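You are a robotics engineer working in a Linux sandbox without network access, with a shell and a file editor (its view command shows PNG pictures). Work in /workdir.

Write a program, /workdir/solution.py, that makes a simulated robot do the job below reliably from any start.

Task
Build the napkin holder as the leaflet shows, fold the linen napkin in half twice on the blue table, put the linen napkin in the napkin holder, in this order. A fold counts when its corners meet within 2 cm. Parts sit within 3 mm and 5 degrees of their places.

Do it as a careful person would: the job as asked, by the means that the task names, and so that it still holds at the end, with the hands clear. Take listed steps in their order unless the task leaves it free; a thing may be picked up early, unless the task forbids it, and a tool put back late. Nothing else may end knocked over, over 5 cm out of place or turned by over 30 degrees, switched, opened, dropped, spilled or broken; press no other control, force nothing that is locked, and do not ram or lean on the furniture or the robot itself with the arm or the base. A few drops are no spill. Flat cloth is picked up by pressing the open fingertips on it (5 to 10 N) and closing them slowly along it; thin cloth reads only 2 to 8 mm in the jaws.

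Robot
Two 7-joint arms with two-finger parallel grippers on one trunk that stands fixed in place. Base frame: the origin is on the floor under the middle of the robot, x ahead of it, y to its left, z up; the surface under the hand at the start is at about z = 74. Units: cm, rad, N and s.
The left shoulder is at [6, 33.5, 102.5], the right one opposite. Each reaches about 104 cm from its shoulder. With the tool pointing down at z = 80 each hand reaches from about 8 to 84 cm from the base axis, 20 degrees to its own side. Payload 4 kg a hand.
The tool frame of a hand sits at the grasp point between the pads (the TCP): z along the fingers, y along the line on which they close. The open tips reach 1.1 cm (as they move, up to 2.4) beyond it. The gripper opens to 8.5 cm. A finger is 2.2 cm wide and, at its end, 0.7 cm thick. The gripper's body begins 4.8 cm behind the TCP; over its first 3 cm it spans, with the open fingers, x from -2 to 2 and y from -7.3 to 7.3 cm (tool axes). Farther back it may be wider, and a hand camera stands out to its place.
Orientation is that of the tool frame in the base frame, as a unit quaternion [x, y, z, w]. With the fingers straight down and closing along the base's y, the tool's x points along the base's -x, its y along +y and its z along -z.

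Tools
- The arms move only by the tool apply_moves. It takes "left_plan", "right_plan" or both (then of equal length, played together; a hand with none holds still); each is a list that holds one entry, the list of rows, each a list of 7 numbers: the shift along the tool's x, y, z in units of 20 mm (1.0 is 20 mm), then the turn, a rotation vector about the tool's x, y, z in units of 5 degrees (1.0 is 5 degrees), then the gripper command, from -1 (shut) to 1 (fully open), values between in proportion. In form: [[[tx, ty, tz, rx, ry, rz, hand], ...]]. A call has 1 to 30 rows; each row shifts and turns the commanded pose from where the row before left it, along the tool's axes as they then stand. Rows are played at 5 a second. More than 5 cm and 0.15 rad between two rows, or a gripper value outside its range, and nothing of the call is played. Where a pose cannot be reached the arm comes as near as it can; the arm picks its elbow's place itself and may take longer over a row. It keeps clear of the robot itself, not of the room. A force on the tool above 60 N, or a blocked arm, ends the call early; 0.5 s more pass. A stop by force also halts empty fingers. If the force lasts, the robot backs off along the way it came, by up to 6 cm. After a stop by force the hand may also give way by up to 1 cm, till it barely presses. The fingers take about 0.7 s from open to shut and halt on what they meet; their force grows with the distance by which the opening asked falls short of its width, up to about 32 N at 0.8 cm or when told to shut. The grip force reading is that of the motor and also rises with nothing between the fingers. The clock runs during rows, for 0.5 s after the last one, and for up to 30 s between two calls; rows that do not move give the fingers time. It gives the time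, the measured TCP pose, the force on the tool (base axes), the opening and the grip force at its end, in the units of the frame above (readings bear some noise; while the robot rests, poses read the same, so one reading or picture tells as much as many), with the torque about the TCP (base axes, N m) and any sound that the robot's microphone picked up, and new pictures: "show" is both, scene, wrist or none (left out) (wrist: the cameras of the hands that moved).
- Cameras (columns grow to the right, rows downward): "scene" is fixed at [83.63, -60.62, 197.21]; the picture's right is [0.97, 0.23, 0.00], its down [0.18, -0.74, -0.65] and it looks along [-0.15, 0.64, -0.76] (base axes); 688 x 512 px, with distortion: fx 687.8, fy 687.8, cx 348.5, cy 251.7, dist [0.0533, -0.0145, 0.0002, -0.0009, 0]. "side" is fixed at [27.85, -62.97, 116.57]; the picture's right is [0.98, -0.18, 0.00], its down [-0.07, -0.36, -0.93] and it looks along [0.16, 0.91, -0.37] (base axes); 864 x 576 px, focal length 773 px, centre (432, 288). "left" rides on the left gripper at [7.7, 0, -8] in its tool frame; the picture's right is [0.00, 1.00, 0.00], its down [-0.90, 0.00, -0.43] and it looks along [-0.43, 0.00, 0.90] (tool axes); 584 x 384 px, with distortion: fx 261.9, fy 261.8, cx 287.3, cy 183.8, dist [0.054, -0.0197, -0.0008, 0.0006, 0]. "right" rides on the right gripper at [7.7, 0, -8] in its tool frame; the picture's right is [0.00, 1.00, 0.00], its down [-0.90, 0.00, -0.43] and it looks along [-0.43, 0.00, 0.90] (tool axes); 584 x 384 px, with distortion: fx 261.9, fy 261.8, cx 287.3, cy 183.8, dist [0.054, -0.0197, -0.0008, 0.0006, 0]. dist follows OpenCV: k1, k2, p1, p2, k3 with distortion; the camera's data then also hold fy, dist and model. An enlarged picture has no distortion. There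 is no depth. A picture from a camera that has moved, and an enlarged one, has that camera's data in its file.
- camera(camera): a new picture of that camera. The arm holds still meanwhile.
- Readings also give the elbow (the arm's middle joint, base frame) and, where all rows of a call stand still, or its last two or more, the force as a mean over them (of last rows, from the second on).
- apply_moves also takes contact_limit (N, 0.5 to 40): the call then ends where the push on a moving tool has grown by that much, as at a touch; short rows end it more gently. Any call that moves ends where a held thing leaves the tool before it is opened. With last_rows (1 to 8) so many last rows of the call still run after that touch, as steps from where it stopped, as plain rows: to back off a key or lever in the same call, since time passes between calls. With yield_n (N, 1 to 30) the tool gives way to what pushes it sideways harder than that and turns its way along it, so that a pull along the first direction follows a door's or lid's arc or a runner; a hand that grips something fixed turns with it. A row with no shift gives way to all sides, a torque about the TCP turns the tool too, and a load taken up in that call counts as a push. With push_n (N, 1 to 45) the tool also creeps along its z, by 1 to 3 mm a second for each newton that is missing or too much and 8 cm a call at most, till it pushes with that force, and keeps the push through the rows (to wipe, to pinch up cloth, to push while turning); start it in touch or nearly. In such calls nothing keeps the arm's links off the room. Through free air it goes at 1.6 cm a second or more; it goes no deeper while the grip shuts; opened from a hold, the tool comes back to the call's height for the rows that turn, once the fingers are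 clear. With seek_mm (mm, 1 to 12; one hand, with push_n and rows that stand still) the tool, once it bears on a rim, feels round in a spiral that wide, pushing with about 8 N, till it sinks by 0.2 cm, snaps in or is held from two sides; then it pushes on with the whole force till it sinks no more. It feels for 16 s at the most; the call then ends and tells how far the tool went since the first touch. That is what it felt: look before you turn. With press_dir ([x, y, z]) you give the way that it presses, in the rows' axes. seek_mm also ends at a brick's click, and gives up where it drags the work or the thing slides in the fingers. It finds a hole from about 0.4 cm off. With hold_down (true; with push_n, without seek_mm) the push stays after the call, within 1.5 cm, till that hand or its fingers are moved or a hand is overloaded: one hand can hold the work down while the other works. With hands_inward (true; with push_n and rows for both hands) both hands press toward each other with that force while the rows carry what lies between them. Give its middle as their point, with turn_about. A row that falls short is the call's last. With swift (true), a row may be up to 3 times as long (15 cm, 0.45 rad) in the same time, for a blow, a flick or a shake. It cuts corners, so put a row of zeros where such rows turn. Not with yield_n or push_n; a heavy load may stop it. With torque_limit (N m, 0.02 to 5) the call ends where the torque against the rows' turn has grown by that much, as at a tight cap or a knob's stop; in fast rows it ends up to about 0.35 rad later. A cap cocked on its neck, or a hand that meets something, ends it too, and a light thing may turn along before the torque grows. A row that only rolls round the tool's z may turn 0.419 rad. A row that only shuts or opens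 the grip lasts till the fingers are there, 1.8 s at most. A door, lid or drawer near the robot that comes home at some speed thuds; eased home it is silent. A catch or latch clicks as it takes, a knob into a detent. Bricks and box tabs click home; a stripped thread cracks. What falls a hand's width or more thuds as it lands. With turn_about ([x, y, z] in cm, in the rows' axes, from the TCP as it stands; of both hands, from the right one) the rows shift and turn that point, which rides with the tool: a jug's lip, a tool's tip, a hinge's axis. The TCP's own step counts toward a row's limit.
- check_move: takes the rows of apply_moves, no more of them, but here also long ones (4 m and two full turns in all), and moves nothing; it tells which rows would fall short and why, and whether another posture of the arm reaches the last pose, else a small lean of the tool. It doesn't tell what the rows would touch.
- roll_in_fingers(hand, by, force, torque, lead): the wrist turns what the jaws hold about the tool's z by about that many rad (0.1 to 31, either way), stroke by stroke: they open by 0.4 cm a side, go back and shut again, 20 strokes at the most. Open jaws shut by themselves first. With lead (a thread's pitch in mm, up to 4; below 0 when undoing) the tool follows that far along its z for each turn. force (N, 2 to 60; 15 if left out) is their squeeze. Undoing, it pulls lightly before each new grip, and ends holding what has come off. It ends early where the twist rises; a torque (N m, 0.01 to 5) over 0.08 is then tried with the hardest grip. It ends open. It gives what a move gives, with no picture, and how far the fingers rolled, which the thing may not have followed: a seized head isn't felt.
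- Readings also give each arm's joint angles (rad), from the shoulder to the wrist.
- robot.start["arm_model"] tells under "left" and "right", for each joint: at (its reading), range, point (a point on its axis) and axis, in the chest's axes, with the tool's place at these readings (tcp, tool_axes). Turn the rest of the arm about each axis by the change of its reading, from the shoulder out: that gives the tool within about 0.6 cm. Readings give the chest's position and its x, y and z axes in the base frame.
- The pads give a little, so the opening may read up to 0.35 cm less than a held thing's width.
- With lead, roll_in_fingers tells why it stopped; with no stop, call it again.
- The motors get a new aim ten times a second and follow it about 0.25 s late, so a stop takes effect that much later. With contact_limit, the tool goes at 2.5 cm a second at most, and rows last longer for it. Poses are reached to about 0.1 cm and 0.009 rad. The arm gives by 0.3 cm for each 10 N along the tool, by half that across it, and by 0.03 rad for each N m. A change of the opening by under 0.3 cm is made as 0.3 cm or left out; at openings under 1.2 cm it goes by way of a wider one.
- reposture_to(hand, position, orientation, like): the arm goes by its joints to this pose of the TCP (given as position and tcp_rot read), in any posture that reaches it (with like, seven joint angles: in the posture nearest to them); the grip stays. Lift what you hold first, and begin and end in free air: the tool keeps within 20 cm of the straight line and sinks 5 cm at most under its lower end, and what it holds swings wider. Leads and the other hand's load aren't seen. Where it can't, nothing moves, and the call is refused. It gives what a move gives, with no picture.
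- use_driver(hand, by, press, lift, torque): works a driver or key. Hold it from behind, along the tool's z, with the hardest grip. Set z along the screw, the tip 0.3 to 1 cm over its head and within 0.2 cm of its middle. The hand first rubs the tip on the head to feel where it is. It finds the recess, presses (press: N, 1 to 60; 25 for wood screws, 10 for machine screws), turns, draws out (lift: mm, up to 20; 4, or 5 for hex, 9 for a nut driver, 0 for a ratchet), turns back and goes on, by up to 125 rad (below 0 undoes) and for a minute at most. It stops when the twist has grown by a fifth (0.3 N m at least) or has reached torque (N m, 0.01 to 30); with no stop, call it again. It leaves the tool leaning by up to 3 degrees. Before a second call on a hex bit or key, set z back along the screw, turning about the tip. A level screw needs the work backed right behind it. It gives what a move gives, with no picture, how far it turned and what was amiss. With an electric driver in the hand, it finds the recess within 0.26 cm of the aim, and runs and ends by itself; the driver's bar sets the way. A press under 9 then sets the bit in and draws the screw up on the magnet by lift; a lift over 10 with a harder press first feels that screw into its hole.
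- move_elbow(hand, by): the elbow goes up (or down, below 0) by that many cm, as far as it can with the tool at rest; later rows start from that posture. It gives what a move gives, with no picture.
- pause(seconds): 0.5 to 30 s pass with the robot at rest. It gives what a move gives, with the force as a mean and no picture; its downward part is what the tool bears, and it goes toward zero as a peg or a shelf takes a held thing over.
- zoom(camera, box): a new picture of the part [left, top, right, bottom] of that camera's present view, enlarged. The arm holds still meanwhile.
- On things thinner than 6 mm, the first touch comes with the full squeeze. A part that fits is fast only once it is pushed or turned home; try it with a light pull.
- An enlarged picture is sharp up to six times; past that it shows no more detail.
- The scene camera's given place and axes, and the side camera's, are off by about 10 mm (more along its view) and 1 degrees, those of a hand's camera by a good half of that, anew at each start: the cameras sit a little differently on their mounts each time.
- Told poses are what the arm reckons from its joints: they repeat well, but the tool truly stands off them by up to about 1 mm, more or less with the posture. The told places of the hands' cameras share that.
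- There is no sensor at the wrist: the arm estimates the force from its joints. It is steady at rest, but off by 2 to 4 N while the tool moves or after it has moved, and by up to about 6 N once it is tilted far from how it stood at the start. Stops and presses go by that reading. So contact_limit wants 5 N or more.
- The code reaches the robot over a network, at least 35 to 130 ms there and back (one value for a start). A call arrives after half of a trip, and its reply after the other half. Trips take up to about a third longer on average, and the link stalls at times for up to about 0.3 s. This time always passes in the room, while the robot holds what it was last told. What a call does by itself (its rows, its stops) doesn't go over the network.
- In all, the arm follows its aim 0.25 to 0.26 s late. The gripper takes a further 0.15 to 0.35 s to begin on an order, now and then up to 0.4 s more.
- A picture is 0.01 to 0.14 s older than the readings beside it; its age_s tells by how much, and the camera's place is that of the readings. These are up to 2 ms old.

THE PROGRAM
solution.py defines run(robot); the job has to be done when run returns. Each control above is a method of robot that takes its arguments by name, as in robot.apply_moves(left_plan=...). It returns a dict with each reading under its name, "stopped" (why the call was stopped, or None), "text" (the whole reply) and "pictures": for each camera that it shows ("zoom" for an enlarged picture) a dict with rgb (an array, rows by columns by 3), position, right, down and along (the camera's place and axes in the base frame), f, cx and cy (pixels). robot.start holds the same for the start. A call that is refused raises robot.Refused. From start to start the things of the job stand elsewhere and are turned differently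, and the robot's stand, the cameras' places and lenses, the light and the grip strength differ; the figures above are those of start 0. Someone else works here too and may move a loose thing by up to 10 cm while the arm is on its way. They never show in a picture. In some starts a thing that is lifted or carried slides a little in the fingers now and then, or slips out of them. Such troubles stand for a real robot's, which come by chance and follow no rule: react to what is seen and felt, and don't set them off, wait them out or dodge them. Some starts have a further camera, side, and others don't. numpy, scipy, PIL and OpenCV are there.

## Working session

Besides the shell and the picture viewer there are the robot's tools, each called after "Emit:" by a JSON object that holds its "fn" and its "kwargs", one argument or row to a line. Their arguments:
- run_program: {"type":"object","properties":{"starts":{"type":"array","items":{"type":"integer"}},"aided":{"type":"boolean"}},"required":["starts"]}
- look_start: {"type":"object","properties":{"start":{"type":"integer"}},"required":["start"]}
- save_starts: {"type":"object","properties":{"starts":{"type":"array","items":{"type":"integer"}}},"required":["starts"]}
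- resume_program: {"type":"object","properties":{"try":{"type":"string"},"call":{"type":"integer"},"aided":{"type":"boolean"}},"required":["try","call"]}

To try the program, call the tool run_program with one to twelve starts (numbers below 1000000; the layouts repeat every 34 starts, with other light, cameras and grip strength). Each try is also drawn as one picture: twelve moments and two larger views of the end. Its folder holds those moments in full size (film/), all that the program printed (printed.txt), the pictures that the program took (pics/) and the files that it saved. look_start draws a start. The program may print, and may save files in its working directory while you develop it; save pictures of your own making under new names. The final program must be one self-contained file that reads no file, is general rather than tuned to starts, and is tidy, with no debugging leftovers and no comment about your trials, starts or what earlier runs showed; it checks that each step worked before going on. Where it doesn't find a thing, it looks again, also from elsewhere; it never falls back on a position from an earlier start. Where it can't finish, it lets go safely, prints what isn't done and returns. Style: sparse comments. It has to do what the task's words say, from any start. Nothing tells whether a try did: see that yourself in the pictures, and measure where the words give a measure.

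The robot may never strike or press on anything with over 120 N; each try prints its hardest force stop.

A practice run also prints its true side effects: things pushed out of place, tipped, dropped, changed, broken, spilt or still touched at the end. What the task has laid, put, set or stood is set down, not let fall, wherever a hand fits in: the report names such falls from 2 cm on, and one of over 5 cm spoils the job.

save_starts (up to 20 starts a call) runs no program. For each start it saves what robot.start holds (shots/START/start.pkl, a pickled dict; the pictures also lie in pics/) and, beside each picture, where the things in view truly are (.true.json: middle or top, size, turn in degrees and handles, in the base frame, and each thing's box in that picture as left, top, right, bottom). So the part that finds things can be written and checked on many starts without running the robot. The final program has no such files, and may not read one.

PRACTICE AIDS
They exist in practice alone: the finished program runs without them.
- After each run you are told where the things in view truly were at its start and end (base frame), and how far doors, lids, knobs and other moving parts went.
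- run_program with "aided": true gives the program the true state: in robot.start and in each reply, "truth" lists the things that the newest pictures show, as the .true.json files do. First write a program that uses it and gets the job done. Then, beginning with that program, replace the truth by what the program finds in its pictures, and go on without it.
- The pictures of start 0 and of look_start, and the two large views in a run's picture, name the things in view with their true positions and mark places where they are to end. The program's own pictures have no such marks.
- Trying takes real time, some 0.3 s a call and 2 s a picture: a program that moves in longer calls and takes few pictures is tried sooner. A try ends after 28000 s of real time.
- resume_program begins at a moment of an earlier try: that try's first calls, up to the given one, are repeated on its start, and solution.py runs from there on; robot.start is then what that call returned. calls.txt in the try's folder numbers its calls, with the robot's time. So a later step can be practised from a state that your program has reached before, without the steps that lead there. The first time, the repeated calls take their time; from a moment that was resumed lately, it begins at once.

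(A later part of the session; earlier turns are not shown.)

View /workdir/v/m.png

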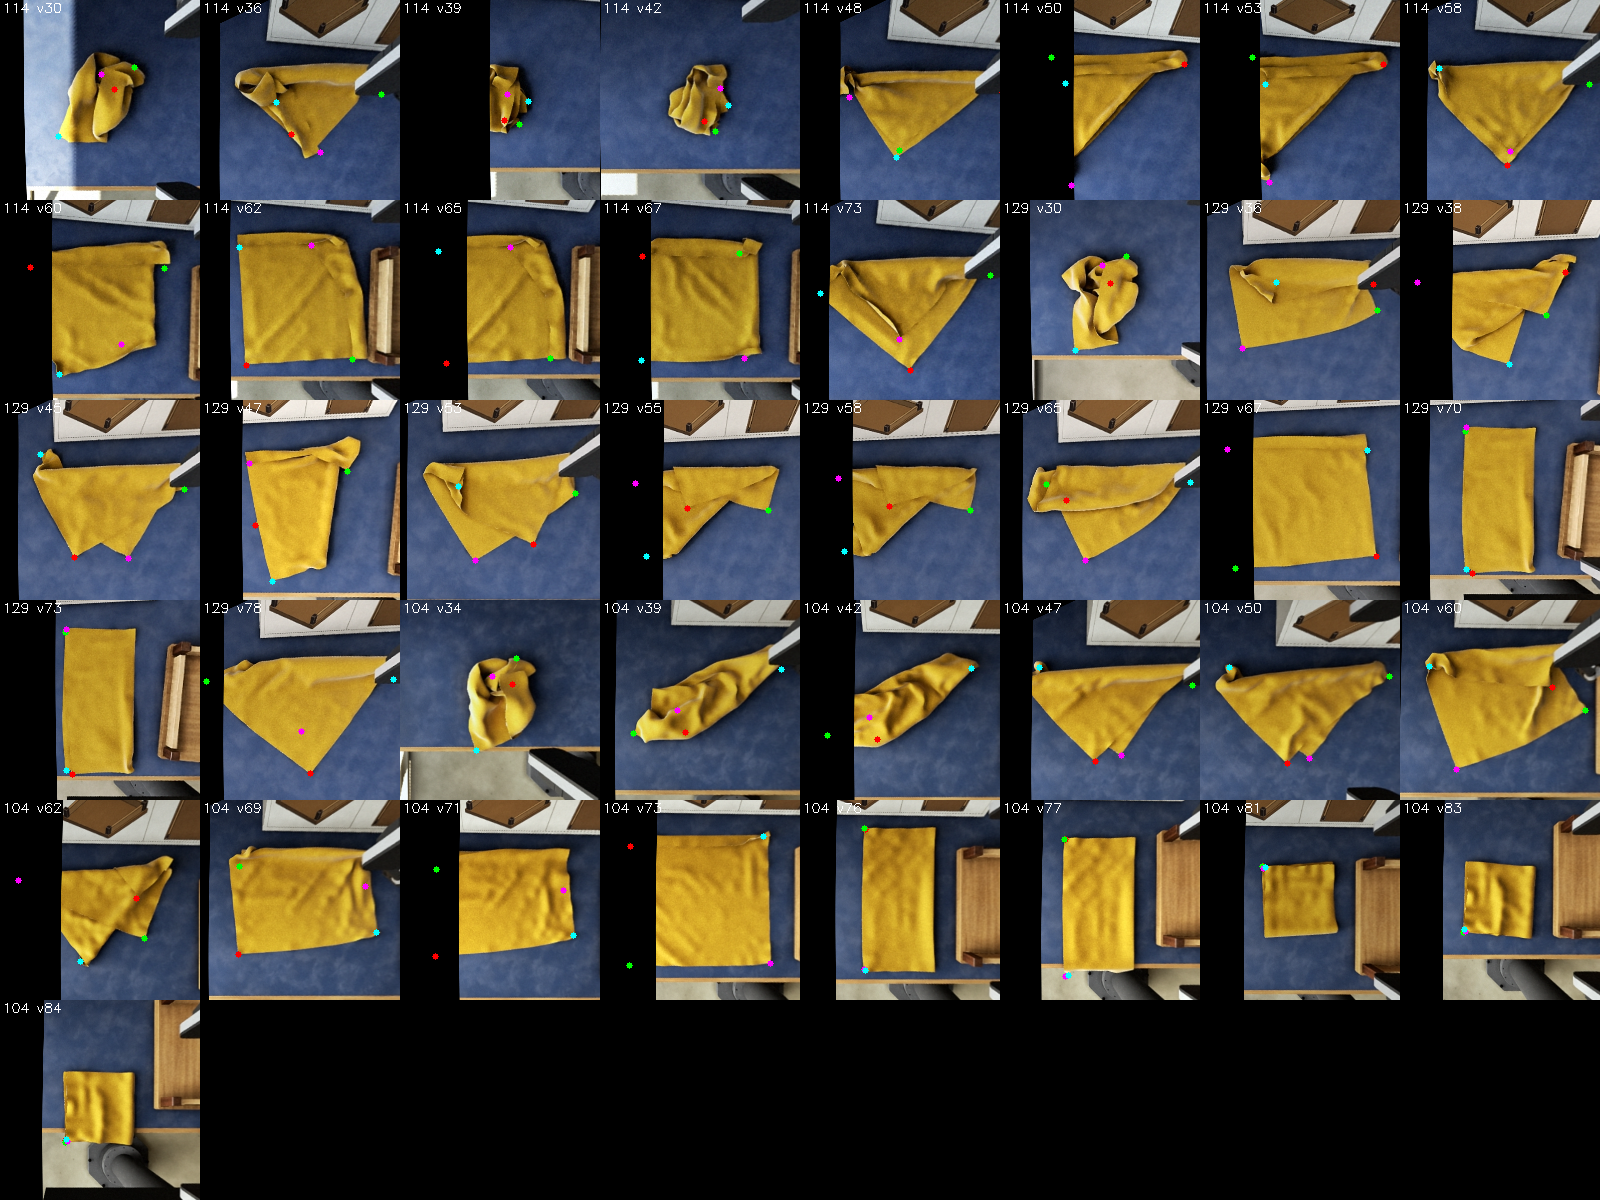

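```bash
cd /workdir; ls; wc -l src/*.py; cat src/fold.py
```

```text
__pycache__
crop.py
drops.py
ed.py
exp.py
exp_047.py
exp_cycle.py
exp_drop.py
exp_full.py
exp_reach.py
exp_tuft.py
explib.py
fold_047.py
fold_old.py
keep.py
last.py
lib.py
log.txt
mk.sh
mock.py
mont.py
pics
res.py
rl.py
rooms.pkl
runs
seen.py
shots
solution.py
spairs.py
src
src_bak_059
src_bak_060
src_bak_061
start0
states.pkl
sumry.py
t1.py
t10.py
t11.py
t12.py
t13.py
t14.py
t15.py
t16.py
t17.py
t18.py
t19.py
t2.py
t20.py
t21.py
t22.py
t3.py
t4.py
t5.py
t6.py
t7.py
t8.py
t9.py
tl.py
undef.py
v
   219 src/base.py
   490 src/build.py
   131 src/cloth.py
   102 src/dbg.py
   560 src/fold.py
   254 src/parts.py
    44 src/stray.py
   110 src/vision.py
  1910 total


class Folder:
    """Spreads the napkin, folds it twice and lays it in the holder, with both hands."""

    def __init__(self, builder):
        self.builder, self.rig, self.room = builder, builder.rig, builder.room
        self.left, self.right = self.hands = self.rig.left, self.rig.right
        self.near, self.span, self.misses, self.holds = self.room.near, SIDE - 2.6, 0, {}
        self.grid = Grid((self.near - 2, -22), (self.near + 56, 104), 0.15)
        self.outside = max(self.near - 7, 21)
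        self.where = np.array([self.near + 19, 76.0])
        self.lay_out()

    def lay_out(self):
        """Shares out the table around the holder, as it now stands."""
        builder, room, grid = self.builder, self.room, self.grid
        self.base, self.solids = builder.base, [builder.base] + builder.seated() + builder.loose
        self.table = (room.grid.value(room.top, grid.xy) > 0.5) & ~grid.fill(self.base.footprint(), 0.5)
        self.lane = self.find_lane()
        self.track = max(self.lane + 1, min(self.lane + 6, math.sqrt(88.6 ** 2 - (self.near + 27.3) ** 2) - 33.5))
        self.parked = at(self.base.centre[:2] - (5, 5), 100), down(-2.2)

    def clearance(self, pose, width=0.0, leaflet=True):
        points = hand_points(*pose, width, dense=True)
        return min([self.room.leaflet_gap(points).min()] * leaflet + [s.gap(points).min() for s in self.solids])

    def find_lane(self):
        """The least y of the napkin's right hem that the leaning right hand allows."""
        for y in np.arange(self.base.footprint()[:, 1].max() + 3, 44, 0.5):
            poses = [self.drawn(y + 1)[self.right], self.hold((self.near + 3, y + 2), 0, 1.6, 0.3)[self.right],
                     pinch_pose(self.right, np.array([self.near + 20, y + 1, TABLE]), -QUARTER, 3.8, 0.3)]
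            if min(self.clearance(pose, 3.8, False) for pose in poses) > 0.9:
                break
        return float(y)

    def hold(self, start, angle, height, back=0.0, splay=(0.0, 0.3)):
        """Both hands on a line from the right fingertips at start; back swings the tips against the way of laying."""
        u = heading(angle)
        return {self.left: tip_pose(self.left, at(start + u * self.span, TABLE + height), angle - math.pi, perp(u) * back - u * splay[0]),
                self.right: tip_pose(self.right, at(start, TABLE + height), angle - math.pi, perp(u) * back + u * splay[1])}

    def drawn(self, y):
        """Both hands far out and low over the table, at the end of a draw."""
        start = np.array([self.near + 33.3, y])
        return {**self.hold(start, QUARTER, 2.2, -0.2), self.right: tip_pose(self.right, at(start, TABLE + 2.2), self.right.bearing(start) - math.pi + 0.15)}

    def across(self, y, path, back=0.0):
        """Stations for both hands, side by side, from pairs of the distance from the near edge and the height."""
        return [self.hold(np.array([max(self.near + d, self.outside), y]), QUARTER, height, back) for d, height in path]

    def carry(self, stations, step=3.0):
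        arms = list(stations[0])
        stopped = self.rig.move({arm: [s[arm] for s in stations] for arm in arms}, step)
        if stopped or min(arm.opening for arm in arms) < 0.05 or max(dist(arm.p, stations[-1][arm][0]) for arm in arms) > 3:
            raise Mishap("the napkin was not carried as planned")

    def take_up_line(self, slack=0.0):
        """Notes the distance between the pinches; gives the line that they lie on."""
        start, end = tip_of(self.right)[:2], tip_of(self.left)[:2]
        self.span = dist(start, end) - slack
        return start, angle_of(end - start)

    def see(self, height=42, spread=8.0, park=True):
        """The outline of the napkin, looked for around where it should be."""
        left, right, grid = self.left, self.right, self.grid
        lowest, seen = np.ones(grid.xy.shape[:2], np.float32), np.zeros(grid.xy.shape[:2], bool)
        spots = [self.where + Y * s for s in sorted({-spread, spread}, key=lambda s: abs(self.where[1] + s - left.p[1]))]
        spares = [np.array([self.near + 20, y]) for y in (self.lane + 10, self.lane + 35, 88)]
        left.width = 8.5
        for k in range(7):
            goals = {left: [raised(left, 86), overhead(left, spots.pop(0), height)]}
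            if park and k == 0:
                goals[right] = [raised(right, 88), self.parked]
            self.rig.move(goals)
            view = left.look()
            layer, ok = grid.seen(view, yellow(view), TABLE + 0.15)
            lowest, seen = np.where(ok, np.minimum(lowest, layer), lowest), seen | ok
            if spots:
                continue
            mask = largest(grid.grown(grid.grown((lowest > 0) & seen & self.table, -0.6), 0.6))
            mask = grid.grown(mask, 0.6) & (lowest > 0) & seen & self.table
            beyond = grid.grown(mask, 0.6) & self.table & ~seen
            if mask.sum() * grid.cell ** 2 < 60:
                if not spares:
                    break
                spots = [spares.pop(0)]
            elif beyond.sum() > 20 and k < 5 and park:
                spots = [np.median(grid.xy[beyond], 0)]
            else:
                outline = Outline(grid, mask, seen & self.table)
                self.where = outline.centre
                dbg('seen', self, outline)
                return outline
        raise Trouble("the napkin was not found on the table")

    def gather(self, poses, width, drift):
        """Presses the open fingertips on the cloth and closes them slowly; the hands drift meanwhile."""
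        rig, n = self.rig, math.ceil(width / 0.9)
        rig.move({a: [(p + UP * 0.6, R), (p + UP * 0.3, R)] for a, (p, R) in poses.items()}, step=0.7)
        rig.play({a: [(a.p, a.R, width)] * 5 for a in poses}, push_n=8)
        shares = np.clip(np.arange(n + 4) / n, 0, 1)
        widths = width * (1 - shares)
        # The tips reach farther as they close, so the hand backs off in step.
        backs = [0.8 * (tip_reach(w) - tip_reach(width)) for w in widths]
        rig.play({a: [(a.p + drift * t - a.R[:, 2] * b, a.R, w) for t, b, w in zip(shares, backs, widths[1:])] for a in poses}, push_n=8)

    def pinch(self, poses, width, drift=np.zeros(3)):
        rig = self.rig
        for arm in poses:
            arm.width = width
        rig.move({a: [raised(a, 86), within(a, at(p, 86.5), R), (p + UP * 2.5, R)] for a, (p, R) in poses.items()})
        if max(dist(a.p, p + UP * 2.5) for a, (p, R) in poses.items()) > 0.8:
            raise Mishap("the hands did not reach the napkin")
        self.gather(poses, width, drift)
        dbg('pinched', self, poses)
        if min(a.opening for a in poses) < 0.05:
            raise Mishap("a pinch came up empty")

    def test_grip(self, arms):
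        self.carry([{a: within(a, a.p + UP * 3, a.R) for a in arms}], 1.5)

    def let_go(self, arms, width=4.0):
        self.rig.play({a: [(a.p, a.R, w) for w in (width / 2, width, width, width)] for a in arms})
        self.rig.move({a: [(a.p - a.R[:, 2] * 6, None), within(a, a.p - a.R[:, 2] * 8 + UP * 8 - at(X, 0) * 6, a.R)] for a in arms}, step=3)

    def move_aside(self):
        """Lifts the crumpled napkin off whatever it covers, and lays it down farther to the left."""
        left = self.left
        outline = self.see(park=False)
        spot = at(outline.centre + Y * 2, TABLE)
        goal = np.array([self.near + 17, spot[1] + (7 if spot[1] < 86 else -18), TABLE])
        try:
            self.pinch({left: pinch_pose(left, spot, -QUARTER, 5)}, 5)
            self.carry([{left: tip_pose(left, tip, -QUARTER)} for tip in (spot + (0, 2, 14), goal + (0, 2, 14), goal + UP * 3)], 2)
        except Mishap as mishap:
            print("Moving the napkin aside:", mishap)
        self.let_go([left], 6)

    def lowest_corner(self, plumb):
        """The lowest point of the hanging napkin, from two places of the right hand's camera."""
        right, lines = self.right, []
        way = heading(right.bearing(plumb))
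        right.width = 8.5
        for side in (5, -5):
            right.go(at(plumb - way * 15 + perp(way) * side, 96), down(angle_of(way) - math.pi, way * 1.15))
            self.rig.call("pause", seconds=1.0)
            view = right.look()
            cloth = np.argwhere(cv2.morphologyEx(((yellow(view) > 0) & (view.free > 0)).astype(np.uint8), cv2.MORPH_OPEN, np.ones((3, 3))))
            ground = view.ground(cloth[:, ::-1], TABLE)
            over_table = self.grid.value(self.grid.grown(self.table, -2.0) & (self.grid.xy[..., 0] < self.room.foot[0] - 3), ground) > 0.5
            mask = np.zeros(view.free.shape, bool)
            mask[tuple(cloth[over_table].T)] = True
            if mask.sum() < 300:
                return None
            rays = view.rays(np.argwhere(largest(mask))[:, ::-1])
            rays /= np.linalg.norm(rays, axis=1, keepdims=True)
            lines.append((view.pos, unit(rays[np.argsort(rays[:, 2] / (rays[:, :2] @ way))[:8]].mean(0))))
        across = [np.eye(3) - np.outer(d, d) for _, d in lines]
        tip = np.linalg.solve(sum(across), sum(m @ p for m, (p, _) in zip(across, lines)))
        dbg('lowest', self, tip, np.linalg.norm(across[0] @ (tip - lines[0][0])))
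        return tip if np.linalg.norm(across[0] @ (tip - lines[0][0])) < 1.2 and dist(tip[:2], plumb) < 13 else None

    def inset(self):
        """How far inside a hem to pinch: both fingertips on the cloth, and deeper after a miss."""
        return 2.2 + 0.6 * (self.misses % 3)

    def hang(self, outline, plumb):
        """Lifts the napkin by a hem near a corner."""
        left = self.left
        options = []
        for score, k in outline.corners() or [(0, int(np.argmax(outline.seen)))]:
            for sense in (1, -1):
                run = outline.straight(k, sense)[0]
                j = (k + sense * int(np.clip(run - 1.5, 6.5, 8.5) / Outline.STEP)) % len(outline.points)
                spot = at(outline.points[j] + outline.inward(j) * self.inset(), TABLE)
                for yaw in angle_of(outline.inward(j)) + np.array([QUARTER, -QUARTER]):
                    pose = pinch_pose(left, spot, yaw, 3.4)
                    if outline.seen[j] and self.clearance(pose, 3.4) > 0.8 and left.stretch(*pose) < 0:
                        options.append((score + 0.3 * min(run, 11) + 0.5 * min(left.wrist_room(*pose), 2), yaw, pose))
        if not options:
            raise Trouble("the napkin lies out of reach")
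        _, yaw, pose = sorted(options, key=lambda o: -o[0])[2 * self.misses % len(options)]
        self.pinch({left: pose}, 3.4)
        self.test_grip([left])
        self.carry([{left: tip_pose(left, at(tip_of(left), 88), yaw)}, {left: tip_pose(left, at((tip_of(left)[:2] + plumb) / 2, 112), -QUARTER)},
                    {left: tip_pose(left, at(plumb, 122), -QUARTER)}], 3.5)

    def catch_corner(self, plumb):
        """Takes the lowest corner of the hanging napkin with the right hand."""
        left, right = self.left, self.right
        for z in (133, 125, 117, 130, 121, 109):
            self.carry([{left: tip_pose(left, at(plumb, z), -QUARTER)}])
            tip = self.lowest_corner(plumb)
            if tip is None:
                continue
            if tip[2] < 86:
                self.carry([{left: tip_pose(left, tip_of(left) + UP * (86 - tip[2]), -QUARTER)}], 1.5)
                tip = at(tip, 86)
            way = heading(right.bearing(tip))
            R = down(angle_of(way) - math.pi, way * 1.35)
            p = tip + UP * 2.0 - R[:, 2] * 0.4
            right.via([(p - R[:, 2] * 7, R), (p, R)], step=2)
            right.grip(0, rows=4)
            right.grip(0)
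            dbg('got', self)
            if right.opening > 0.05:
                self.span = 0.97 * dist(tip_of(left), tip + UP * 2.0)
                return
            right.go(p - R[:, 2] * 8, width=8.5)
        raise Mishap("the napkin's lowest corner was not caught")

    def tauten(self, reach=SIDE - 2.5):
        """Moves the left hand outward until the hem between the hands pulls."""
        if self.span < reach - 1.5:
            pulled = self.left.go(self.left.p + at(Y, 0) * (reach - self.span), step=0.4, contact_limit=7)
            self.take_up_line(1.2 if pulled else 0)
            dbg('taut', self, bool(pulled), round(self.span, 1), self.left.force)

    def draw(self, y):
        """Draws the hanging napkin over the table's near edge, so that it lies out behind the hands."""
        self.carry(self.across(y, ((5, 39), (-7, 38), (-7, 19), (5, 11))), 3.4)
        self.carry(self.across(y, ((23, 9),)) + [self.drawn(y)], 2.4)
        self.where = np.array([self.near + 19, y + SIDE / 2 - 1])

    def corner_pinch(self, arm, corner, along, inward):
        return pinch_pose(arm, at(corner + along * 1.3 + inward * self.inset(), TABLE), angle_of(inward) - QUARTER, 3.4)

    def shake_out(self, outline):
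        """Gets two neighbouring corners of a crumpled napkin into the hands, and draws it out."""
        left, right = self.left, self.right
        plumb = np.array([self.near + 12, 53.0])
        self.hang(outline, plumb)
        self.catch_corner(plumb)
        self.draw(self.track + 2)
        self.let_go([left], 3.5)
        self.where = np.array([self.near + 12, self.track + 24])
        outline, held = self.see(40, 0, park=False), tip_of(right)[:2]
        # The first corner along the outline has no cloth lying on its hem.
        first, poses = np.argmin(np.linalg.norm(outline.points - held, axis=1)), []
        for k in sorted((k for _, k in outline.corners()), key=lambda k: (first - k) % len(outline.points)):
            corner, along = outline.points[k], outline.straight(k, 1)[1]
            p, R = self.corner_pinch(left, corner, along, perp(along))
            if 23 < dist(corner, held) < 38 and corner[0] < held[0] - 9 and corner[1] > held[1] + 6:
                poses += [(p, R)] * bool(min(apart((p + UP * z, R), (right.p, right.R)) for z in (0, 10)) > 3)
        ends = self.near_ends(outline)
        if not poses or ends and dist(*outline.points[ends]) > 30 and outline.points[ends, 0].max() < held[0] - 9:
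            return self.let_go([right])
        self.pinch({left: poses[0]}, 3.4)
        self.test_grip([left])
        start, angle = self.take_up_line()
        self.carry([{arm: within(arm, at(arm.p, 88), arm.R) for arm in self.hands},
< truncated lines 325-383 >
... 4])
        # Close to the trunk the right arm cannot go far to the left without meeting the other.
        run, splay = min(27, 44 + end[0] / 2 - end[1]), (-0.2, 0.3)
        self.carry([self.hold(start, angle, 8), self.hold(start, angle, 20)])
        # The table's edge combs the far hem open.
        self.carry(self.across(self.track, ((-7, 20), (-7, 10), (2, 8), (18, 8)), 0.3))
        dbg('combed', self)
        self.carry(self.across(self.track, ((19, 22),)) + [self.hold(end + [5, 10], 0.8, 23, 0.1), self.hold(end + Y * run, 0, 22, 0.3, splay)], 2.8)
        dbg('hung', self)
        # A shallow touchdown keeps the hems from turning under.
        self.carry([self.hold(end + Y * d, 0, h, 0.3, splay) for d, h in ((run, 21), (run - 0.5, 17.4), (13, 13.6), (7, 7), (0, 1.6))], 2)
        self.release(-Y, ((0, 0.5), (0, 1.0), (0.2, 1.4), (0.5, 1.8), (0.8, 2), (1, 2)))
        self.where = end + (self.span / 2, 7)

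    def slide(self, spot, yaw, shift, twist):
        """Shifts and twists the folded napkin under the open left fingertips, which press on this spot."""
        left = self.left
        p, R = pinch_pose(left, at(spot + X * min(shift, 0), TABLE), yaw - math.pi, 8.5)
        p[0] -= min(shift, 0)
        left.width = 8.5
        left.via([raised(left, 86), (at(p, 86), R), (p + UP * 3.5, R)])
        left.go(p + UP * 0.6, step=0.9)
        left.push(9, rows=5)
        shares = np.r_[0, 0, 0, np.linspace(0, 1, 4 + int(max(abs(shift) / 1.2, abs(twist) / 0.085))), 1]
        self.rig.play({left: [(left.p + at(X, 0) * shift * t, turn(UP, twist * t) @ left.R, 8.5) for t in shares]}, push_n=9)
        left.go(left.p + UP * 4)
        self.where = self.where + X * shift

    def take_end(self, outline, length, depth, thickness):
        """Takes the folded napkin's near end by its faces, in both hands; gives its near and its far left corner."""
        middle, n, extent, _ = outline.frame(X)
        end, oblong = middle - n * length / 2, length > 30
        for overhang in OVERHANG + np.array([0, 0, 0.5, -0.3, 0.7, 0]):
            spot = end + n * (overhang + 2)
            shift = self.near + 2 - spot[0]
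            self.slide(spot + X * max(shift, 0), angle_of(n), shift, 0 if oblong else -angle_of(n))
            outline = self.see(36, 0)
            stations = [np.array([self.near + d, outline.centre[1]]) for d in (2.5, length - overhang - 3)]
            a, b = (outline.hem(station, Y, 1.5) - Y * 0.2 for station in stations)
            n = unit(b - a) if oblong else outline.frame(X)[1]
            far = outline.hem(b - perp(n) * 3.5, n, 2.5) + perp(n) * 3.5 - n * (extent - length) / 2
            corner = np.array([far[0] - n[0] * length, a[1] - n[1] * (2.5 + overhang)])
            width = a[1] - outline.hem(stations[0], -Y, 1.5)[1] - 0.1
            end = corner - perp(n) * width / 2
            end[0] = max(end[0], corner[0])
            dbg('corner', self, corner, far, round(width, 2), round(self.near - corner[0], 2))
            if end[0] < self.near - overhang + 0.6 and corner[0] > self.near - overhang - 1.2:
                deep = self.near - BESIDE_EDGE - corner[0]
                # The open side droops, so the left fingers get less of it.
                self.holds = {self.left: (deep - 0.4, depth), self.right: (deep - n[1] * width, width - depth)}
                if self.scoop(corner[1] - depth, corner[1] - width + depth, thickness):
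                    return corner, far
                thickness -= 0.02 * (not oblong)
        raise Mishap("the napkin's end could not be taken")

    def scoop(self, left_y, right_y, thickness):
        """Brings a finger of each hand up under the overhang and shuts the hands; backs out again if a layer is missing."""
        hands = {self.left: (left_y, 1, -math.pi, 1.2, 7.5), self.right: (right_y, -1, 0, 0.95, 6.5)}

        def pose(arm, back, height, lean, inward, width):
            y, side, yaw, flat, _ = hands[arm]
            # The left fingers point at the table's edge to get under the drooping corners.
            inward *= arm is self.left
            R = turn(UP, 0.28 * inward) @ down(yaw, -Y * side * min(lean, flat))
            return jaw_pose(np.array([self.near - BESIDE_EDGE + inward, y + side * back, TABLE + height]), R, width)

        def move(stations, *pace, **kw):
            return self.rig.move({a: [pose(a, *station, a.width) for station in stations] for a in hands}, *pace, **kw)

        def jaws(shares):
            self.rig.play({a: [(*pose(a, *way[-1], hands[a][-1] * now), hands[a][-1] * then) for now, then in zip(shares, shares[1:])] for a in hands})
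        for arm in hands:
            arm.width = hands[arm][-1]
        way = [(5.5, 14, 0.9, 0), (5.5, 1.5, 1, 0), (5.5, -4.6, 1, 1), (0, -4.6, 1, 1), (0, -3, 1, 1), (0, -0.3, 1, 1), (0, 1.2, 1.2, 0)]
        move(way[:2])
        if move(way[2:5], 1.0, contact_limit=12):
            raise Mishap("the hands did not get under the napkin's end")
        move(way[5:], 0.8, 0.06)
        jaws(np.clip(1 - np.arange(13) / 9, 0, 1))
        dbg('took', self)
        if self.left.opening > thickness and self.right.opening > 0.1:
            return True
        jaws(np.clip(np.arange(13) / 9, 0, 1))
        move(way[-2:0:-1], 1.0, 0.08)
        move(way[:1])
        return False

    def turned(self, corner, yaw, share, leans, offset):
        """Both hands with the held end's left corner at this point, that share of the way through turning it over."""
        left, right, n, roll = self.left, self.right, heading(yaw), math.pi * share
        tips = {a: corner + at(n * math.cos(roll), -math.sin(roll)) * deep - at(perp(n) * side, 0) for a, (deep, side) in self.holds.items()}
        stop = left.plane(*tip_pose(left, tips[left], yaw, -perp(n) * leans[0], n)) - 0.35
        return {left: tip_pose(left, tips[left], min(yaw - math.pi + roll, stop), -perp(n) * leans[0], n),
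                right: tip_pose(right, tips[right] + np.array(offset) * share, yaw - roll, perp(n) * leans[1], n)}

    def drop_flaps(self, arms):
        """Opens the hands, and takes the outer fingers away so that the held hems fall flat."""
        self.rig.play({a: [(a.p, a.R, 1.3)] * 2 for a in arms})
        self.rig.play({a: [(*jaw_pose(tip_of(a), a.R, w, -1), 3.2) for w in (0, 0.6, 1.3, 1.9, 1.9, 1.9)] for a in arms})

    def fold_twice(self, outline):
        left, right = self.hands
        corner, far = self.take_end(outline, SIDE, 2.1, 0.175)
        n = unit(far - corner)
        path = ((0.14, 6.5, 0.25), (0.4, 12, 0.5), (0.62, 11.5, 0.7), (0.82, 7.5, 0.87), (0.95, 3.2, 0.97), (1, 1.1, 1))
        self.carry([self.turned(at(corner + (far - corner) * t, TABLE + h), angle_of(n), share, (1.2 - 0.25 * t, 0.95 - 0.75 * t), (0, 0.5, 0.5))
                    for t, h, share in path], 2.0)
        dbg('took', self)
        # The left hand keeps the corners in place while the right one lets go.
        self.drop_flaps([right])
        right.via([within(right, right.p - right.R[:, 2] * 5, right.R), within(right, right.p + UP * 12 - at(n + perp(n), 0) * 5, right.R)], step=1.5)
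        dbg('took', self)
        self.rig.play({left: [(*jaw_pose(tip_of(left), left.R, w), behind) for w, behind in ((0.6, 0.3), (1.2, 0.6), (1.8, 1.3), (2, 2), (2, 2), (2, 2))]})
        left.via([(left.p + at(perp(n) * 3.5, 0.1), None), within(left, left.p + at(perp(n) * 5, 9), left.R)], step=1.2)
        self.where = far - (n + perp(n)) * SIDE / 4

    def lay_in(self, outline):
        """Takes the folded napkin by its corners and trails it over the holder's side onto the base."""
        middle, n, _, _ = outline.frame(X)
        self.slide(middle, -0.8, self.near + 14 - middle[0], QUARTER - angle_of(n))
        outline = self.see(34, 0)
        length = outline.frame(X)[2] - 0.6
        corner, _ = self.take_end(outline, length, 2.5, 0.265)
        yaw = wrap(self.base.yaw, QUARTER)
        n = heading(yaw)
        side = self.base.centre[:2] + perp(n) * SIDE / 4
        self.carry([self.turned(at(corner + X * d, TABLE + h), 0, share, (1.1, 0.9), (0, 0.7, 0)) for d, h, share in ((3, 9, 0.25), (9, 26, 0.5))], 2.5)
        dbg('took', self)
        path = ((-17.5, 26, 0.5, 0.9), (-17.5, 19.5, 0.5, 0.9), (-11, 17.5, 0.55, 0.9), (-4, 12.5, 0.75, 0.8), (2.5, 8, 0.9, 0.55), (length / 2 - 0.4, 3.4, 1, 0.35))
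        self.carry([self.turned(at(side + n * d, TABLE + h), yaw, share, (lean, lean), (0, 0.7, 0)) for d, h, share, lean in path], 2.5)
        dbg('took', self)
        self.drop_flaps(self.hands)
        self.rig.move({a: [within(a, a.p + UP * z, a.R) for z in (5, 12)] for a in self.hands}, 1.5)

    def put_down(self):
        """Lays whatever the hands hold on the table, and lets go."""
        rig, arms = self.rig, [a for a in self.hands if 0.05 < a.opening < 1.4]
        if any(tip_of(a)[2] > TABLE + 5 or tip_of(a)[0] < self.near for a in arms):
            if len(arms) == 1:
                idle = self.right if arms == [self.left] else self.left
                idle.go(*within(idle, idle.p - idle.R[:, 2] * 3 + UP * 4, idle.R), width=4)
                idle.via([raised(idle, 90), ASIDE if idle is self.right else tip_pose(idle, (self.near + 14, 82, 100), -QUARTER)])
            self.span = min(dist(tip_of(self.left), tip_of(self.right)), 44)
            rig.move({a: [within(a, a.p + at(X, 1) * max(self.near + 8 - a.p[0], 0), a.R)] for a in arms}, 3)
            for d, height in ((12, 48 if len(arms) == 1 else 38), (15, 22), (22, 3)):
                start = at((self.near + d, self.track + (8 if arms == [self.right] else 22)), TABLE + height)
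                poses = self.across(self.track, ((d, height),))[0] if len(arms) == 2 else {arms[0]: tip_pose(arms[0], start, -2.0)}
                rig.move({a: [poses[a]] for a in arms}, 3)
            self.where = np.array([self.near + 16, self.track + 16])
        elif arms:
            rig.move({a: [(a.p + UP * min(0, TABLE + 1.8 - tip_of(a)[2]), None)] for a in arms}, 1.5)
        self.let_go([a for a in self.hands if a in arms or tip_of(a)[2] < TABLE + 12] or [self.left])

    def look_in_holder(self):
        """Finds the holder again; gives the outline of the napkin if some of it lies there."""
        left, right, grid = self.left, self.right, self.grid
        if left.p[1] < self.base.centre[1] + 36:
            left.via([raised(left, 90), tip_pose(left, (self.near + 14, self.base.centre[1] + 45, 100), -QUARTER)])
        view, _ = self.builder.look_at_holder(right)
        self.lay_out()
        layer, seen = grid.seen(view, lemon(view), BASE_TOP + 0.4)
        cloth = grid.grown(grid.grown((layer > 0) & seen, -0.45), 0.45) & grid.fill(self.base.footprint(), 3)
        if np.sum(cloth & grid.fill(self.base.footprint(), -2.5)) * grid.cell ** 2 < 25:
            return None
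        return Outline(grid, largest(cloth), seen)

    def fetch(self, outline):
        """Takes the napkin off the holder and back to the table."""
        left, skew = self.left, wrap(self.base.yaw, QUARTER)
        spots = self.base.points([(x, y, 1.2) for x in np.arange(-8, 8.1) for y in np.arange(-8, 8.1)])
        depths = np.minimum(self.grid.value(self.grid.depth(self.grid.fill(outline.points)), spots), 4.5)
        poses = [(depth, pinch_pose(left, spot, skew - QUARTER, 5)) for depth, spot in zip(depths, spots) if depth > 1]
        options = [(depth + min(gap, 3), pose) for depth, pose in poses
                   if (gap := min(part.gap(hand_points(*pose, 5, dense=True)).min() for part in self.solids[1:])) > 0.5]
        if options:
            self.right.go(*ASIDE)
            self.pinch({left: sorted(options, key=lambda o: -o[0])[3 * self.misses % len(options)][1]}, 5)
            self.carry([{left: tip_pose(left, at(tip_of(left), 106), -QUARTER)}], 2)
            self.put_down()

    def fold_and_stow(self, middles):
        dbg('flat', self)
        self.fold_once(*middles)
        outline = self.see(40, 0)
        _, _, length, width = outline.frame(X)
        if not SIDE - 0.6 < length < SIDE + 1.2 or not SIDE / 2 - 0.3 < width < SIDE / 2 + 1.2:
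            raise Mishap("the first fold is not even")
        self.fold_twice(outline)
        outline = self.see(34, 0)
        _, _, length, width = outline.frame(X)
        if not SIDE / 2 - 0.5 < length < SIDE / 2 + 1.1 or width > SIDE / 2 + 1.6:
            raise Mishap("the second fold is not even")
        self.look_in_holder()
        self.right.go(*self.parked)
        self.lay_in(outline)
        outline = self.look_in_holder()
        dbg('stowed', self, outline)
        if not outline or outline.area < 0.2 * SIDE ** 2 or max(outline.frame(X)[2:]) > SIDE / 2 + 2.3:
            raise Mishap("the napkin does not lie folded in the holder")
        if np.abs((outline.points - self.base.centre[:2]) @ self.base.axes[:2, :2]).max() > SOCKET + 0.6:
            raise Mishap("the napkin lies over the holder's side")

    def work(self):
        areas, upset = [], False
        while self.rig.last["t"] < PATIENCE:
            try:
                stray = upset and self.look_in_holder()
                if stray:
                    self.fetch(stray)
                outline = self.see()
                area = outline.area / SIDE ** 2
                ends = self.near_ends(outline) if area > 0.42 else None
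                middles = ends and area > 0.87 and self.middles(outline, ends)
                if middles:
                    areas = []
                    return self.fold_and_stow(middles)
                draws = 1 if area < 0.65 else 2 if area < 0.87 else 4
                stuck = len(areas) >= draws and area < areas[-draws] + 0.03
                dbg('round', self, int(bool(ends and not stuck)))
                if ends and not stuck:
                    self.draw_again(outline, ends)
                    areas.append(area)
                else:
                    self.shake_out(outline)
                    areas = []
                self.misses, upset = 0, False
            except Mishap as mishap:
                print("Starting over:", mishap)
                dbg('mishap', self, mishap)
                self.misses, upset = self.misses + 1, True
                self.put_down()
        raise Trouble("the napkin did not come to lie evenly folded in the holder")


def run(robot):
    rig = Rig(robot)
    builder, folder = Builder(rig), None
    try:
        builder.build()
        builder.make_room()
        folder = Folder(builder)
        folder.work()
        print("The holder is built, and the napkin lies in it, folded twice.")
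    except Trouble as trouble:
        print(f"Stopped, because {trouble}. Not done:", *["building the holder,"] * (len(builder.filled) < 7), "folding the napkin and putting it in.")
        if builder.holding():
            builder.set_down(builder.origin)
        elif folder:
            folder.put_down()
    rig.move({arm: [raised(arm, 100)] for arm in (rig.left, rig.right)})
```

```bash
cd /workdir; sed -n 245,310p src/fold.py; cat src/base.py
```

```text
                poses += [(p, R)] * bool(min(apart((p + UP * z, R), (right.p, right.R)) for z in (0, 10)) > 3)
        ends = self.near_ends(outline)
        if not poses or ends and dist(*outline.points[ends]) > 30 and outline.points[ends, 0].max() < held[0] - 9:
            return self.let_go([right])
        self.pinch({left: poses[0]}, 3.4)
        self.test_grip([left])
        start, angle = self.take_up_line()
        self.carry([{arm: within(arm, at(arm.p, 88), arm.R) for arm in self.hands},
                    self.hold(np.array([self.near + 19, self.track]), (angle + QUARTER) / 2, 26)] + self.across(self.track, ((10, 36),)))
        self.tauten()
        self.draw(self.track)
        self.let_go(self.hands)

    def near_ends(self, outline):
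        """The two near corners of the outline, if both hands can take them."""
        ends = [outline.farthest(-X - 0.8 * Y), outline.farthest(-X + 0.8 * Y)]
        right, left = outline.points[ends]
        if 15 < dist(right, left) < 44 and left[1] - right[1] > 12:
            poses = self.end_pinches(outline, ends)
            dbg('ends', self, right, left, outline.seen[ends], [(round(self.clearance(pose, 3.4), 1), round(-pose[1][2, 2], 2)) for pose in poses.values()])
            if apart(*poses.values()) > 1 and all(self.clearance(pose, 3.4) > 0.3 and -pose[1][2, 2] > 0.6 for pose in poses.values()):
                return ends
        return None

    def end_pinches(self, outline, ends):
        u, poses = unit(np.diff(outline.points[ends], axis=0)[0]), {}
        for arm, k in zip((self.right, self.left), ends):
            inward = unit(unit(outline.along(k, 3) - outline.points[k]) + unit(outline.along(k, -3) - outline.points[k]) + outline.inward(k))
            spot = outline.points[k] + inward * 1.8 - perp(u) * (self.inset() - 1.2)
            poses[arm] = pinch_pose(arm, at(spot, TABLE), QUARTER + np.clip(angle_of(u) - QUARTER, -0.5, 0.5) - math.pi, 3.4)
        return poses

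    def draw_again(self, outline, ends):
        self.pinch(self.end_pinches(outline, ends), 3.4)
        self.test_grip(self.hands)
        start, angle = self.take_up_line()
        self.carry([self.hold(start + X * 2, angle, 12)] + self.across(self.track, ((10, 34),)))
        self.tauten()
        self.draw(self.track)
        self.let_go(self.hands)

    def middles(self, outline, ends):
        """The middles of the side hems, if all lies flat but for the far hem, which a draw leaves turned over."""
        hems = [outline.along(k, sense * np.arange(0, 22, Outline.STEP)) for k, sense in zip(ends, (1, -1))]
        right, left = [hem[np.argmin(np.abs(np.linalg.norm(hem - hem[0], axis=1) - SIDE / 2 + 0.1))] for hem in hems]
        straight = min(outline.straight(k, sense, 0.7)[0] for k, sense in zip(ends, (1, -1)))
        skew = dist(hems[0][0], left) - dist(hems[1][0], right)
        widths = np.array([dist(right, left), dist(*outline.points[ends])])
        dbg('middles', self, round(straight, 1), round(skew, 2), widths, round(outline.area / SIDE ** 2, 3), right, left)
        if straight > 25 and abs(skew) < 1.6 and np.abs(widths - SIDE + 0.2).max() < 0.8 and abs(angle_of(left - right) - QUARTER) < 0.25:
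            return right, left
        return None

    def release(self, ahead, steps):
        """Opens the fingers while they move on, so that the tuft falls forward."""
        self.rig.play({a: [(*within(a, a.p + at(ahead * d, 0), a.R), w) for d, w in steps] for a in self.hands})
        self.rig.move({a: [within(a, a.p + at(ahead * 0.8, z), a.R) for z in (3, 12)] for a in self.hands}, step=2)

    def fold_once(self, right, left):
        u = unit(left - right)
        yaw = angle_of(u) - math.pi
        self.pinch({self.right: pinch_pose(self.right, at(right + u * 1.0, TABLE), yaw, 3.8, 0.15),
                    self.left: pinch_pose(self.left, at(left - u * 1.1, TABLE), yaw, 3.8)}, 3.8)
        self.test_grip(self.hands)
        start, angle = self.take_up_line(-0.1)
        depth = min(self.room.leaflet_gap(at((self.near, self.lane + dy), TABLE)) for dy in (0, 18)) / 0.81
import itertools
import math
import re

import cv2
import numpy as np
from scipy import ndimage, optimize
from scipy.spatial.transform import Rotation as Rot

UP = np.array([0.0, 0.0, 1.0])
QUARTER, WRIST = math.pi / 2, 31.0


class Trouble(Exception):
    """The job cannot be finished."""


class Mishap(Trouble):
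    """A step did not work; the work goes on from a fresh look."""


def unit(v):
    v = np.asarray(v, float)
    return v / (np.linalg.norm(v) + 1e-12)


def capped(v, length):
    return unit(v) * min(np.linalg.norm(v), length)


def dist(a, b):
    return float(np.linalg.norm(np.asarray(a, float) - np.asarray(b, float)))


def wrap(a, period=2 * math.pi):
    return (a + period / 2) % period - period / 2


def heading(a):
    return np.array([math.cos(a), math.sin(a)])


def angle_of(v):
    return math.atan2(v[1], v[0])


def perp(v):
    return np.array([-v[1], v[0]])


def spun(v, a):
    return np.asarray(v) * math.cos(a) + perp(v) * math.sin(a)


def at(xy, z):
    return np.array([xy[0], xy[1], z], float)


def turn(axis, a):
    return Rot.from_rotvec(unit(axis) * a).as_matrix()


def rotvec(R):
    return Rot.from_matrix(R).as_rotvec()


def down(yaw, tilt=(0.0, 0.0)):
    """Fingers down with the camera looking along yaw; tilt (rad, level vector) swings the tips that way."""
    return Rot.from_rotvec([tilt[1], -tilt[0], 0]).as_matrix() @ turn(UP, yaw) @ np.diag([-1.0, 1.0, -1.0])


def split(R):
    """The yaw and tilt of tool axes."""
    tilt = unit(R[:2, 2]) * math.acos(np.clip(-R[2, 2], -1, 1))
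    return angle_of(-(down(0, tilt) @ np.diag([-1.0, 1.0, -1.0])).T @ R[:, 0]), tilt


def tip_reach(width):
    """How far the fingertips stand beyond the TCP at this opening."""
    return math.sqrt(5.715 ** 2 - (width / 2 - 0.49) ** 2) - 3.25


class Leg:
    def __init__(self, p, shift, yaw, change, tilt, bend, level):
        self.p, self.shift, self.yaw, self.change, self.tilt, self.bend, self.level = p, shift, yaw, change, tilt, bend, level
        self.length, self.angle = np.linalg.norm(shift), abs(change) + np.linalg.norm(bend)

    def pose(self, t):
        lean = self.tilt + self.bend * t
        if self.level:
            lean = (1 - t) * spun(self.tilt, self.change * t) + t * spun(self.tilt + self.bend, self.change * (t - 1))
        return self.p + self.shift * t, down(self.yaw + self.change * t, lean)


class Arm:
    def __init__(self, rig, name):
        self.rig, self.name = rig, name
        self.width = 8.5
        self.shoulder = np.array([6.0, 33.5 if name == "left" else -33.5, 102.5])
        self.roll_sign = -1 if name == "left" else 1
        self.fix, self.cast = np.zeros(6), None

    def read(self, key):
        return self.rig.last[f"{self.name}_{key}"]

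    p = property(lambda self: np.array(self.read("position"), float))
    R = property(lambda self: Rot.from_quat(self.read("tcp_rot")).as_matrix())
    q = property(lambda self: np.array(self.read("joint angles"), float))
    force = property(lambda self: np.array(self.read("ft_force"), float))
    opening = property(lambda self: float(self.read("gripper_width")))

    def rows(self, poses):
        p, R, out = self.p, self.R, []
        for pn, Rn, w in poses:
            shift, spin = capped(R.T @ (pn - p), 4.9), capped(rotvec(R.T @ Rn), 0.148)
            out.append([*map(float, shift / 2), *map(float, spin / math.radians(5)), float(np.clip(w / 4.25 - 1, -1, 1))])
            p, R = p + R @ shift, R @ Rot.from_rotvec(spin).as_matrix()
        return out

    def bearing(self, p):
        return angle_of(np.asarray(p)[:2] - self.shoulder[:2])

    def plane(self, p, R):
        """The direction from the shoulder to the wrist."""
        return self.bearing(p - WRIST * R[:, 2])

    def wrist_room(self, p, R):
        """How far the wrist's roll stays from its stop, which lies where the camera faces the shoulder."""
        return abs(wrap(split(R)[0] - self.plane(p, R)))

    def stretch(self, p, R):
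        """How far the wrist would stand beyond its reach."""
        return dist(p - WRIST * R[:, 2], self.shoulder) - 71

    def bend(self, p, R):
        """How far the wrist would be bent, with the elbow up."""
        d = p - WRIST * R[:, 2] - self.shoulder
        length = np.linalg.norm(d)
        rise = math.asin(d[2] / length) - math.acos(np.clip((length ** 2 - 782) / (62.9 * length), -1, 1))
        return math.acos(at(unit(d[:2]) * math.cos(rise), math.sin(rise)) @ R[:, 2])

    def look(self):
        picture = self.rig.call("camera", camera=self.name)["pictures"][self.name]
        if self.cast is None:
            self.cast = View(picture, self.fix, self.opening).colour_cast()
        return View(picture, self.fix, self.opening, self.cast)

    def unwound(self, p, R):
        return self.plane(p, R) + (split(R)[0] - self.plane(p, R)) % (2 * math.pi) - 2 * math.pi

    def legs(self, goals, level=False):
        """Straight legs through the goals, rolling the way the wrist can; level keeps a held thing level."""
        p, R, out = self.p, self.R, []
        yaw, tilt = split(R)
        mid = self.plane(p, R) - math.pi + self.q[6] * self.roll_sign
        yaw = mid + wrap(yaw - mid)
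        for pn, Rn in goals:
            pn, Rn = (p if pn is None else np.asarray(pn, float)), (R if Rn is None else Rn)
            change, bend = self.unwound(pn, Rn) - yaw, split(Rn)[1] - tilt
            if abs(wrap(change)) < 0.05 and dist(p, pn) < 12:
                change = wrap(change)
            out.append(Leg(p, pn - p, yaw, change, tilt, bend, level))
            p, R, yaw, tilt = pn, Rn, yaw + change, tilt + bend
        return out

    def go(self, p=None, R=None, width=None, step=4.5, spin=0.14, **kw):
        if width is not None:
            self.width = width
        return self.via([(p, R)], step, spin, **kw)

    def via(self, goals, step=4.5, spin=0.14, level=False, **kw):
        return self.rig.move({self: goals}, step, spin, level, **kw)

    def push(self, force, rows=4, **kw):
        return self.rig.play({self: [(self.p, self.R, self.width)] * rows}, push_n=force, press_dir=[*map(float, -self.R[2])], **kw)

    def grip(self, width, rows=1, **kw):
        widths = np.linspace(self.width, width, rows + 1)[1:]
        return self.rig.play({self: [(self.p, self.R, w) for w in widths]}, **kw)


class Rig:
    def __init__(self, robot):
        self.robot = robot
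        self.last = dict(robot.start)
        self.left, self.right = Arm(self, "left"), Arm(self, "right")

    def call(self, name, **kw):
        try:
            reply = getattr(self.robot, name)(**kw)
        except self.robot.Refused as refusal:
            raise Mishap(f"a call was refused: {refusal}") from refusal
        self.last.update(reply)
        return reply

    def move(self, goals, step=4.5, spin=0.14, level=False, **kw):
        """Moves one or both hands through their goals, in step with each other."""
        paths = {arm: [] for arm in goals}
        for k, legs in enumerate(zip(*(arm.legs(g, level) for arm, g in goals.items()))):
            if k == 0 or any(leg.length > 0.2 or leg.angle > 0.002 for leg in legs):
                n = max(1, math.ceil(max(max(leg.length / step, leg.angle / spin) for leg in legs)))
                for arm, leg in zip(goals, legs):
                    paths[arm] += [(*leg.pose(t), arm.width) for t in np.arange(1, n + 1) / n]
        return self.play(paths, **kw)

    def play(self, paths, **kw):
        """Plays pose lists for one or both arms, going on after a row that fell short; gives the reason for a stop, if any."""
        n, done, shortfalls = max(map(len, paths.values())), 0, 0
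        paths = {a: ps + [ps[-1]] * (n - len(ps)) for a, ps in paths.items()}
        while done < n:
            size = math.ceil((n - done) / math.ceil((n - done) / 30))
            reply = self.call("apply_moves", **{f"{a.name}_plan": [a.rows(ps[done:done + size])] for a, ps in paths.items()}, **kw)
            short = re.search(r"\(row (\d+):.*short by", reply["text"])
            done, shortfalls = done + (int(short[1]) if short else size), shortfalls + bool(short)
            for a, ps in paths.items():
                a.width = ps[done - 1][2]
            if reply["stopped"] or shortfalls > 5:
                return reply["stopped"] or "out of reach"
        return None
```

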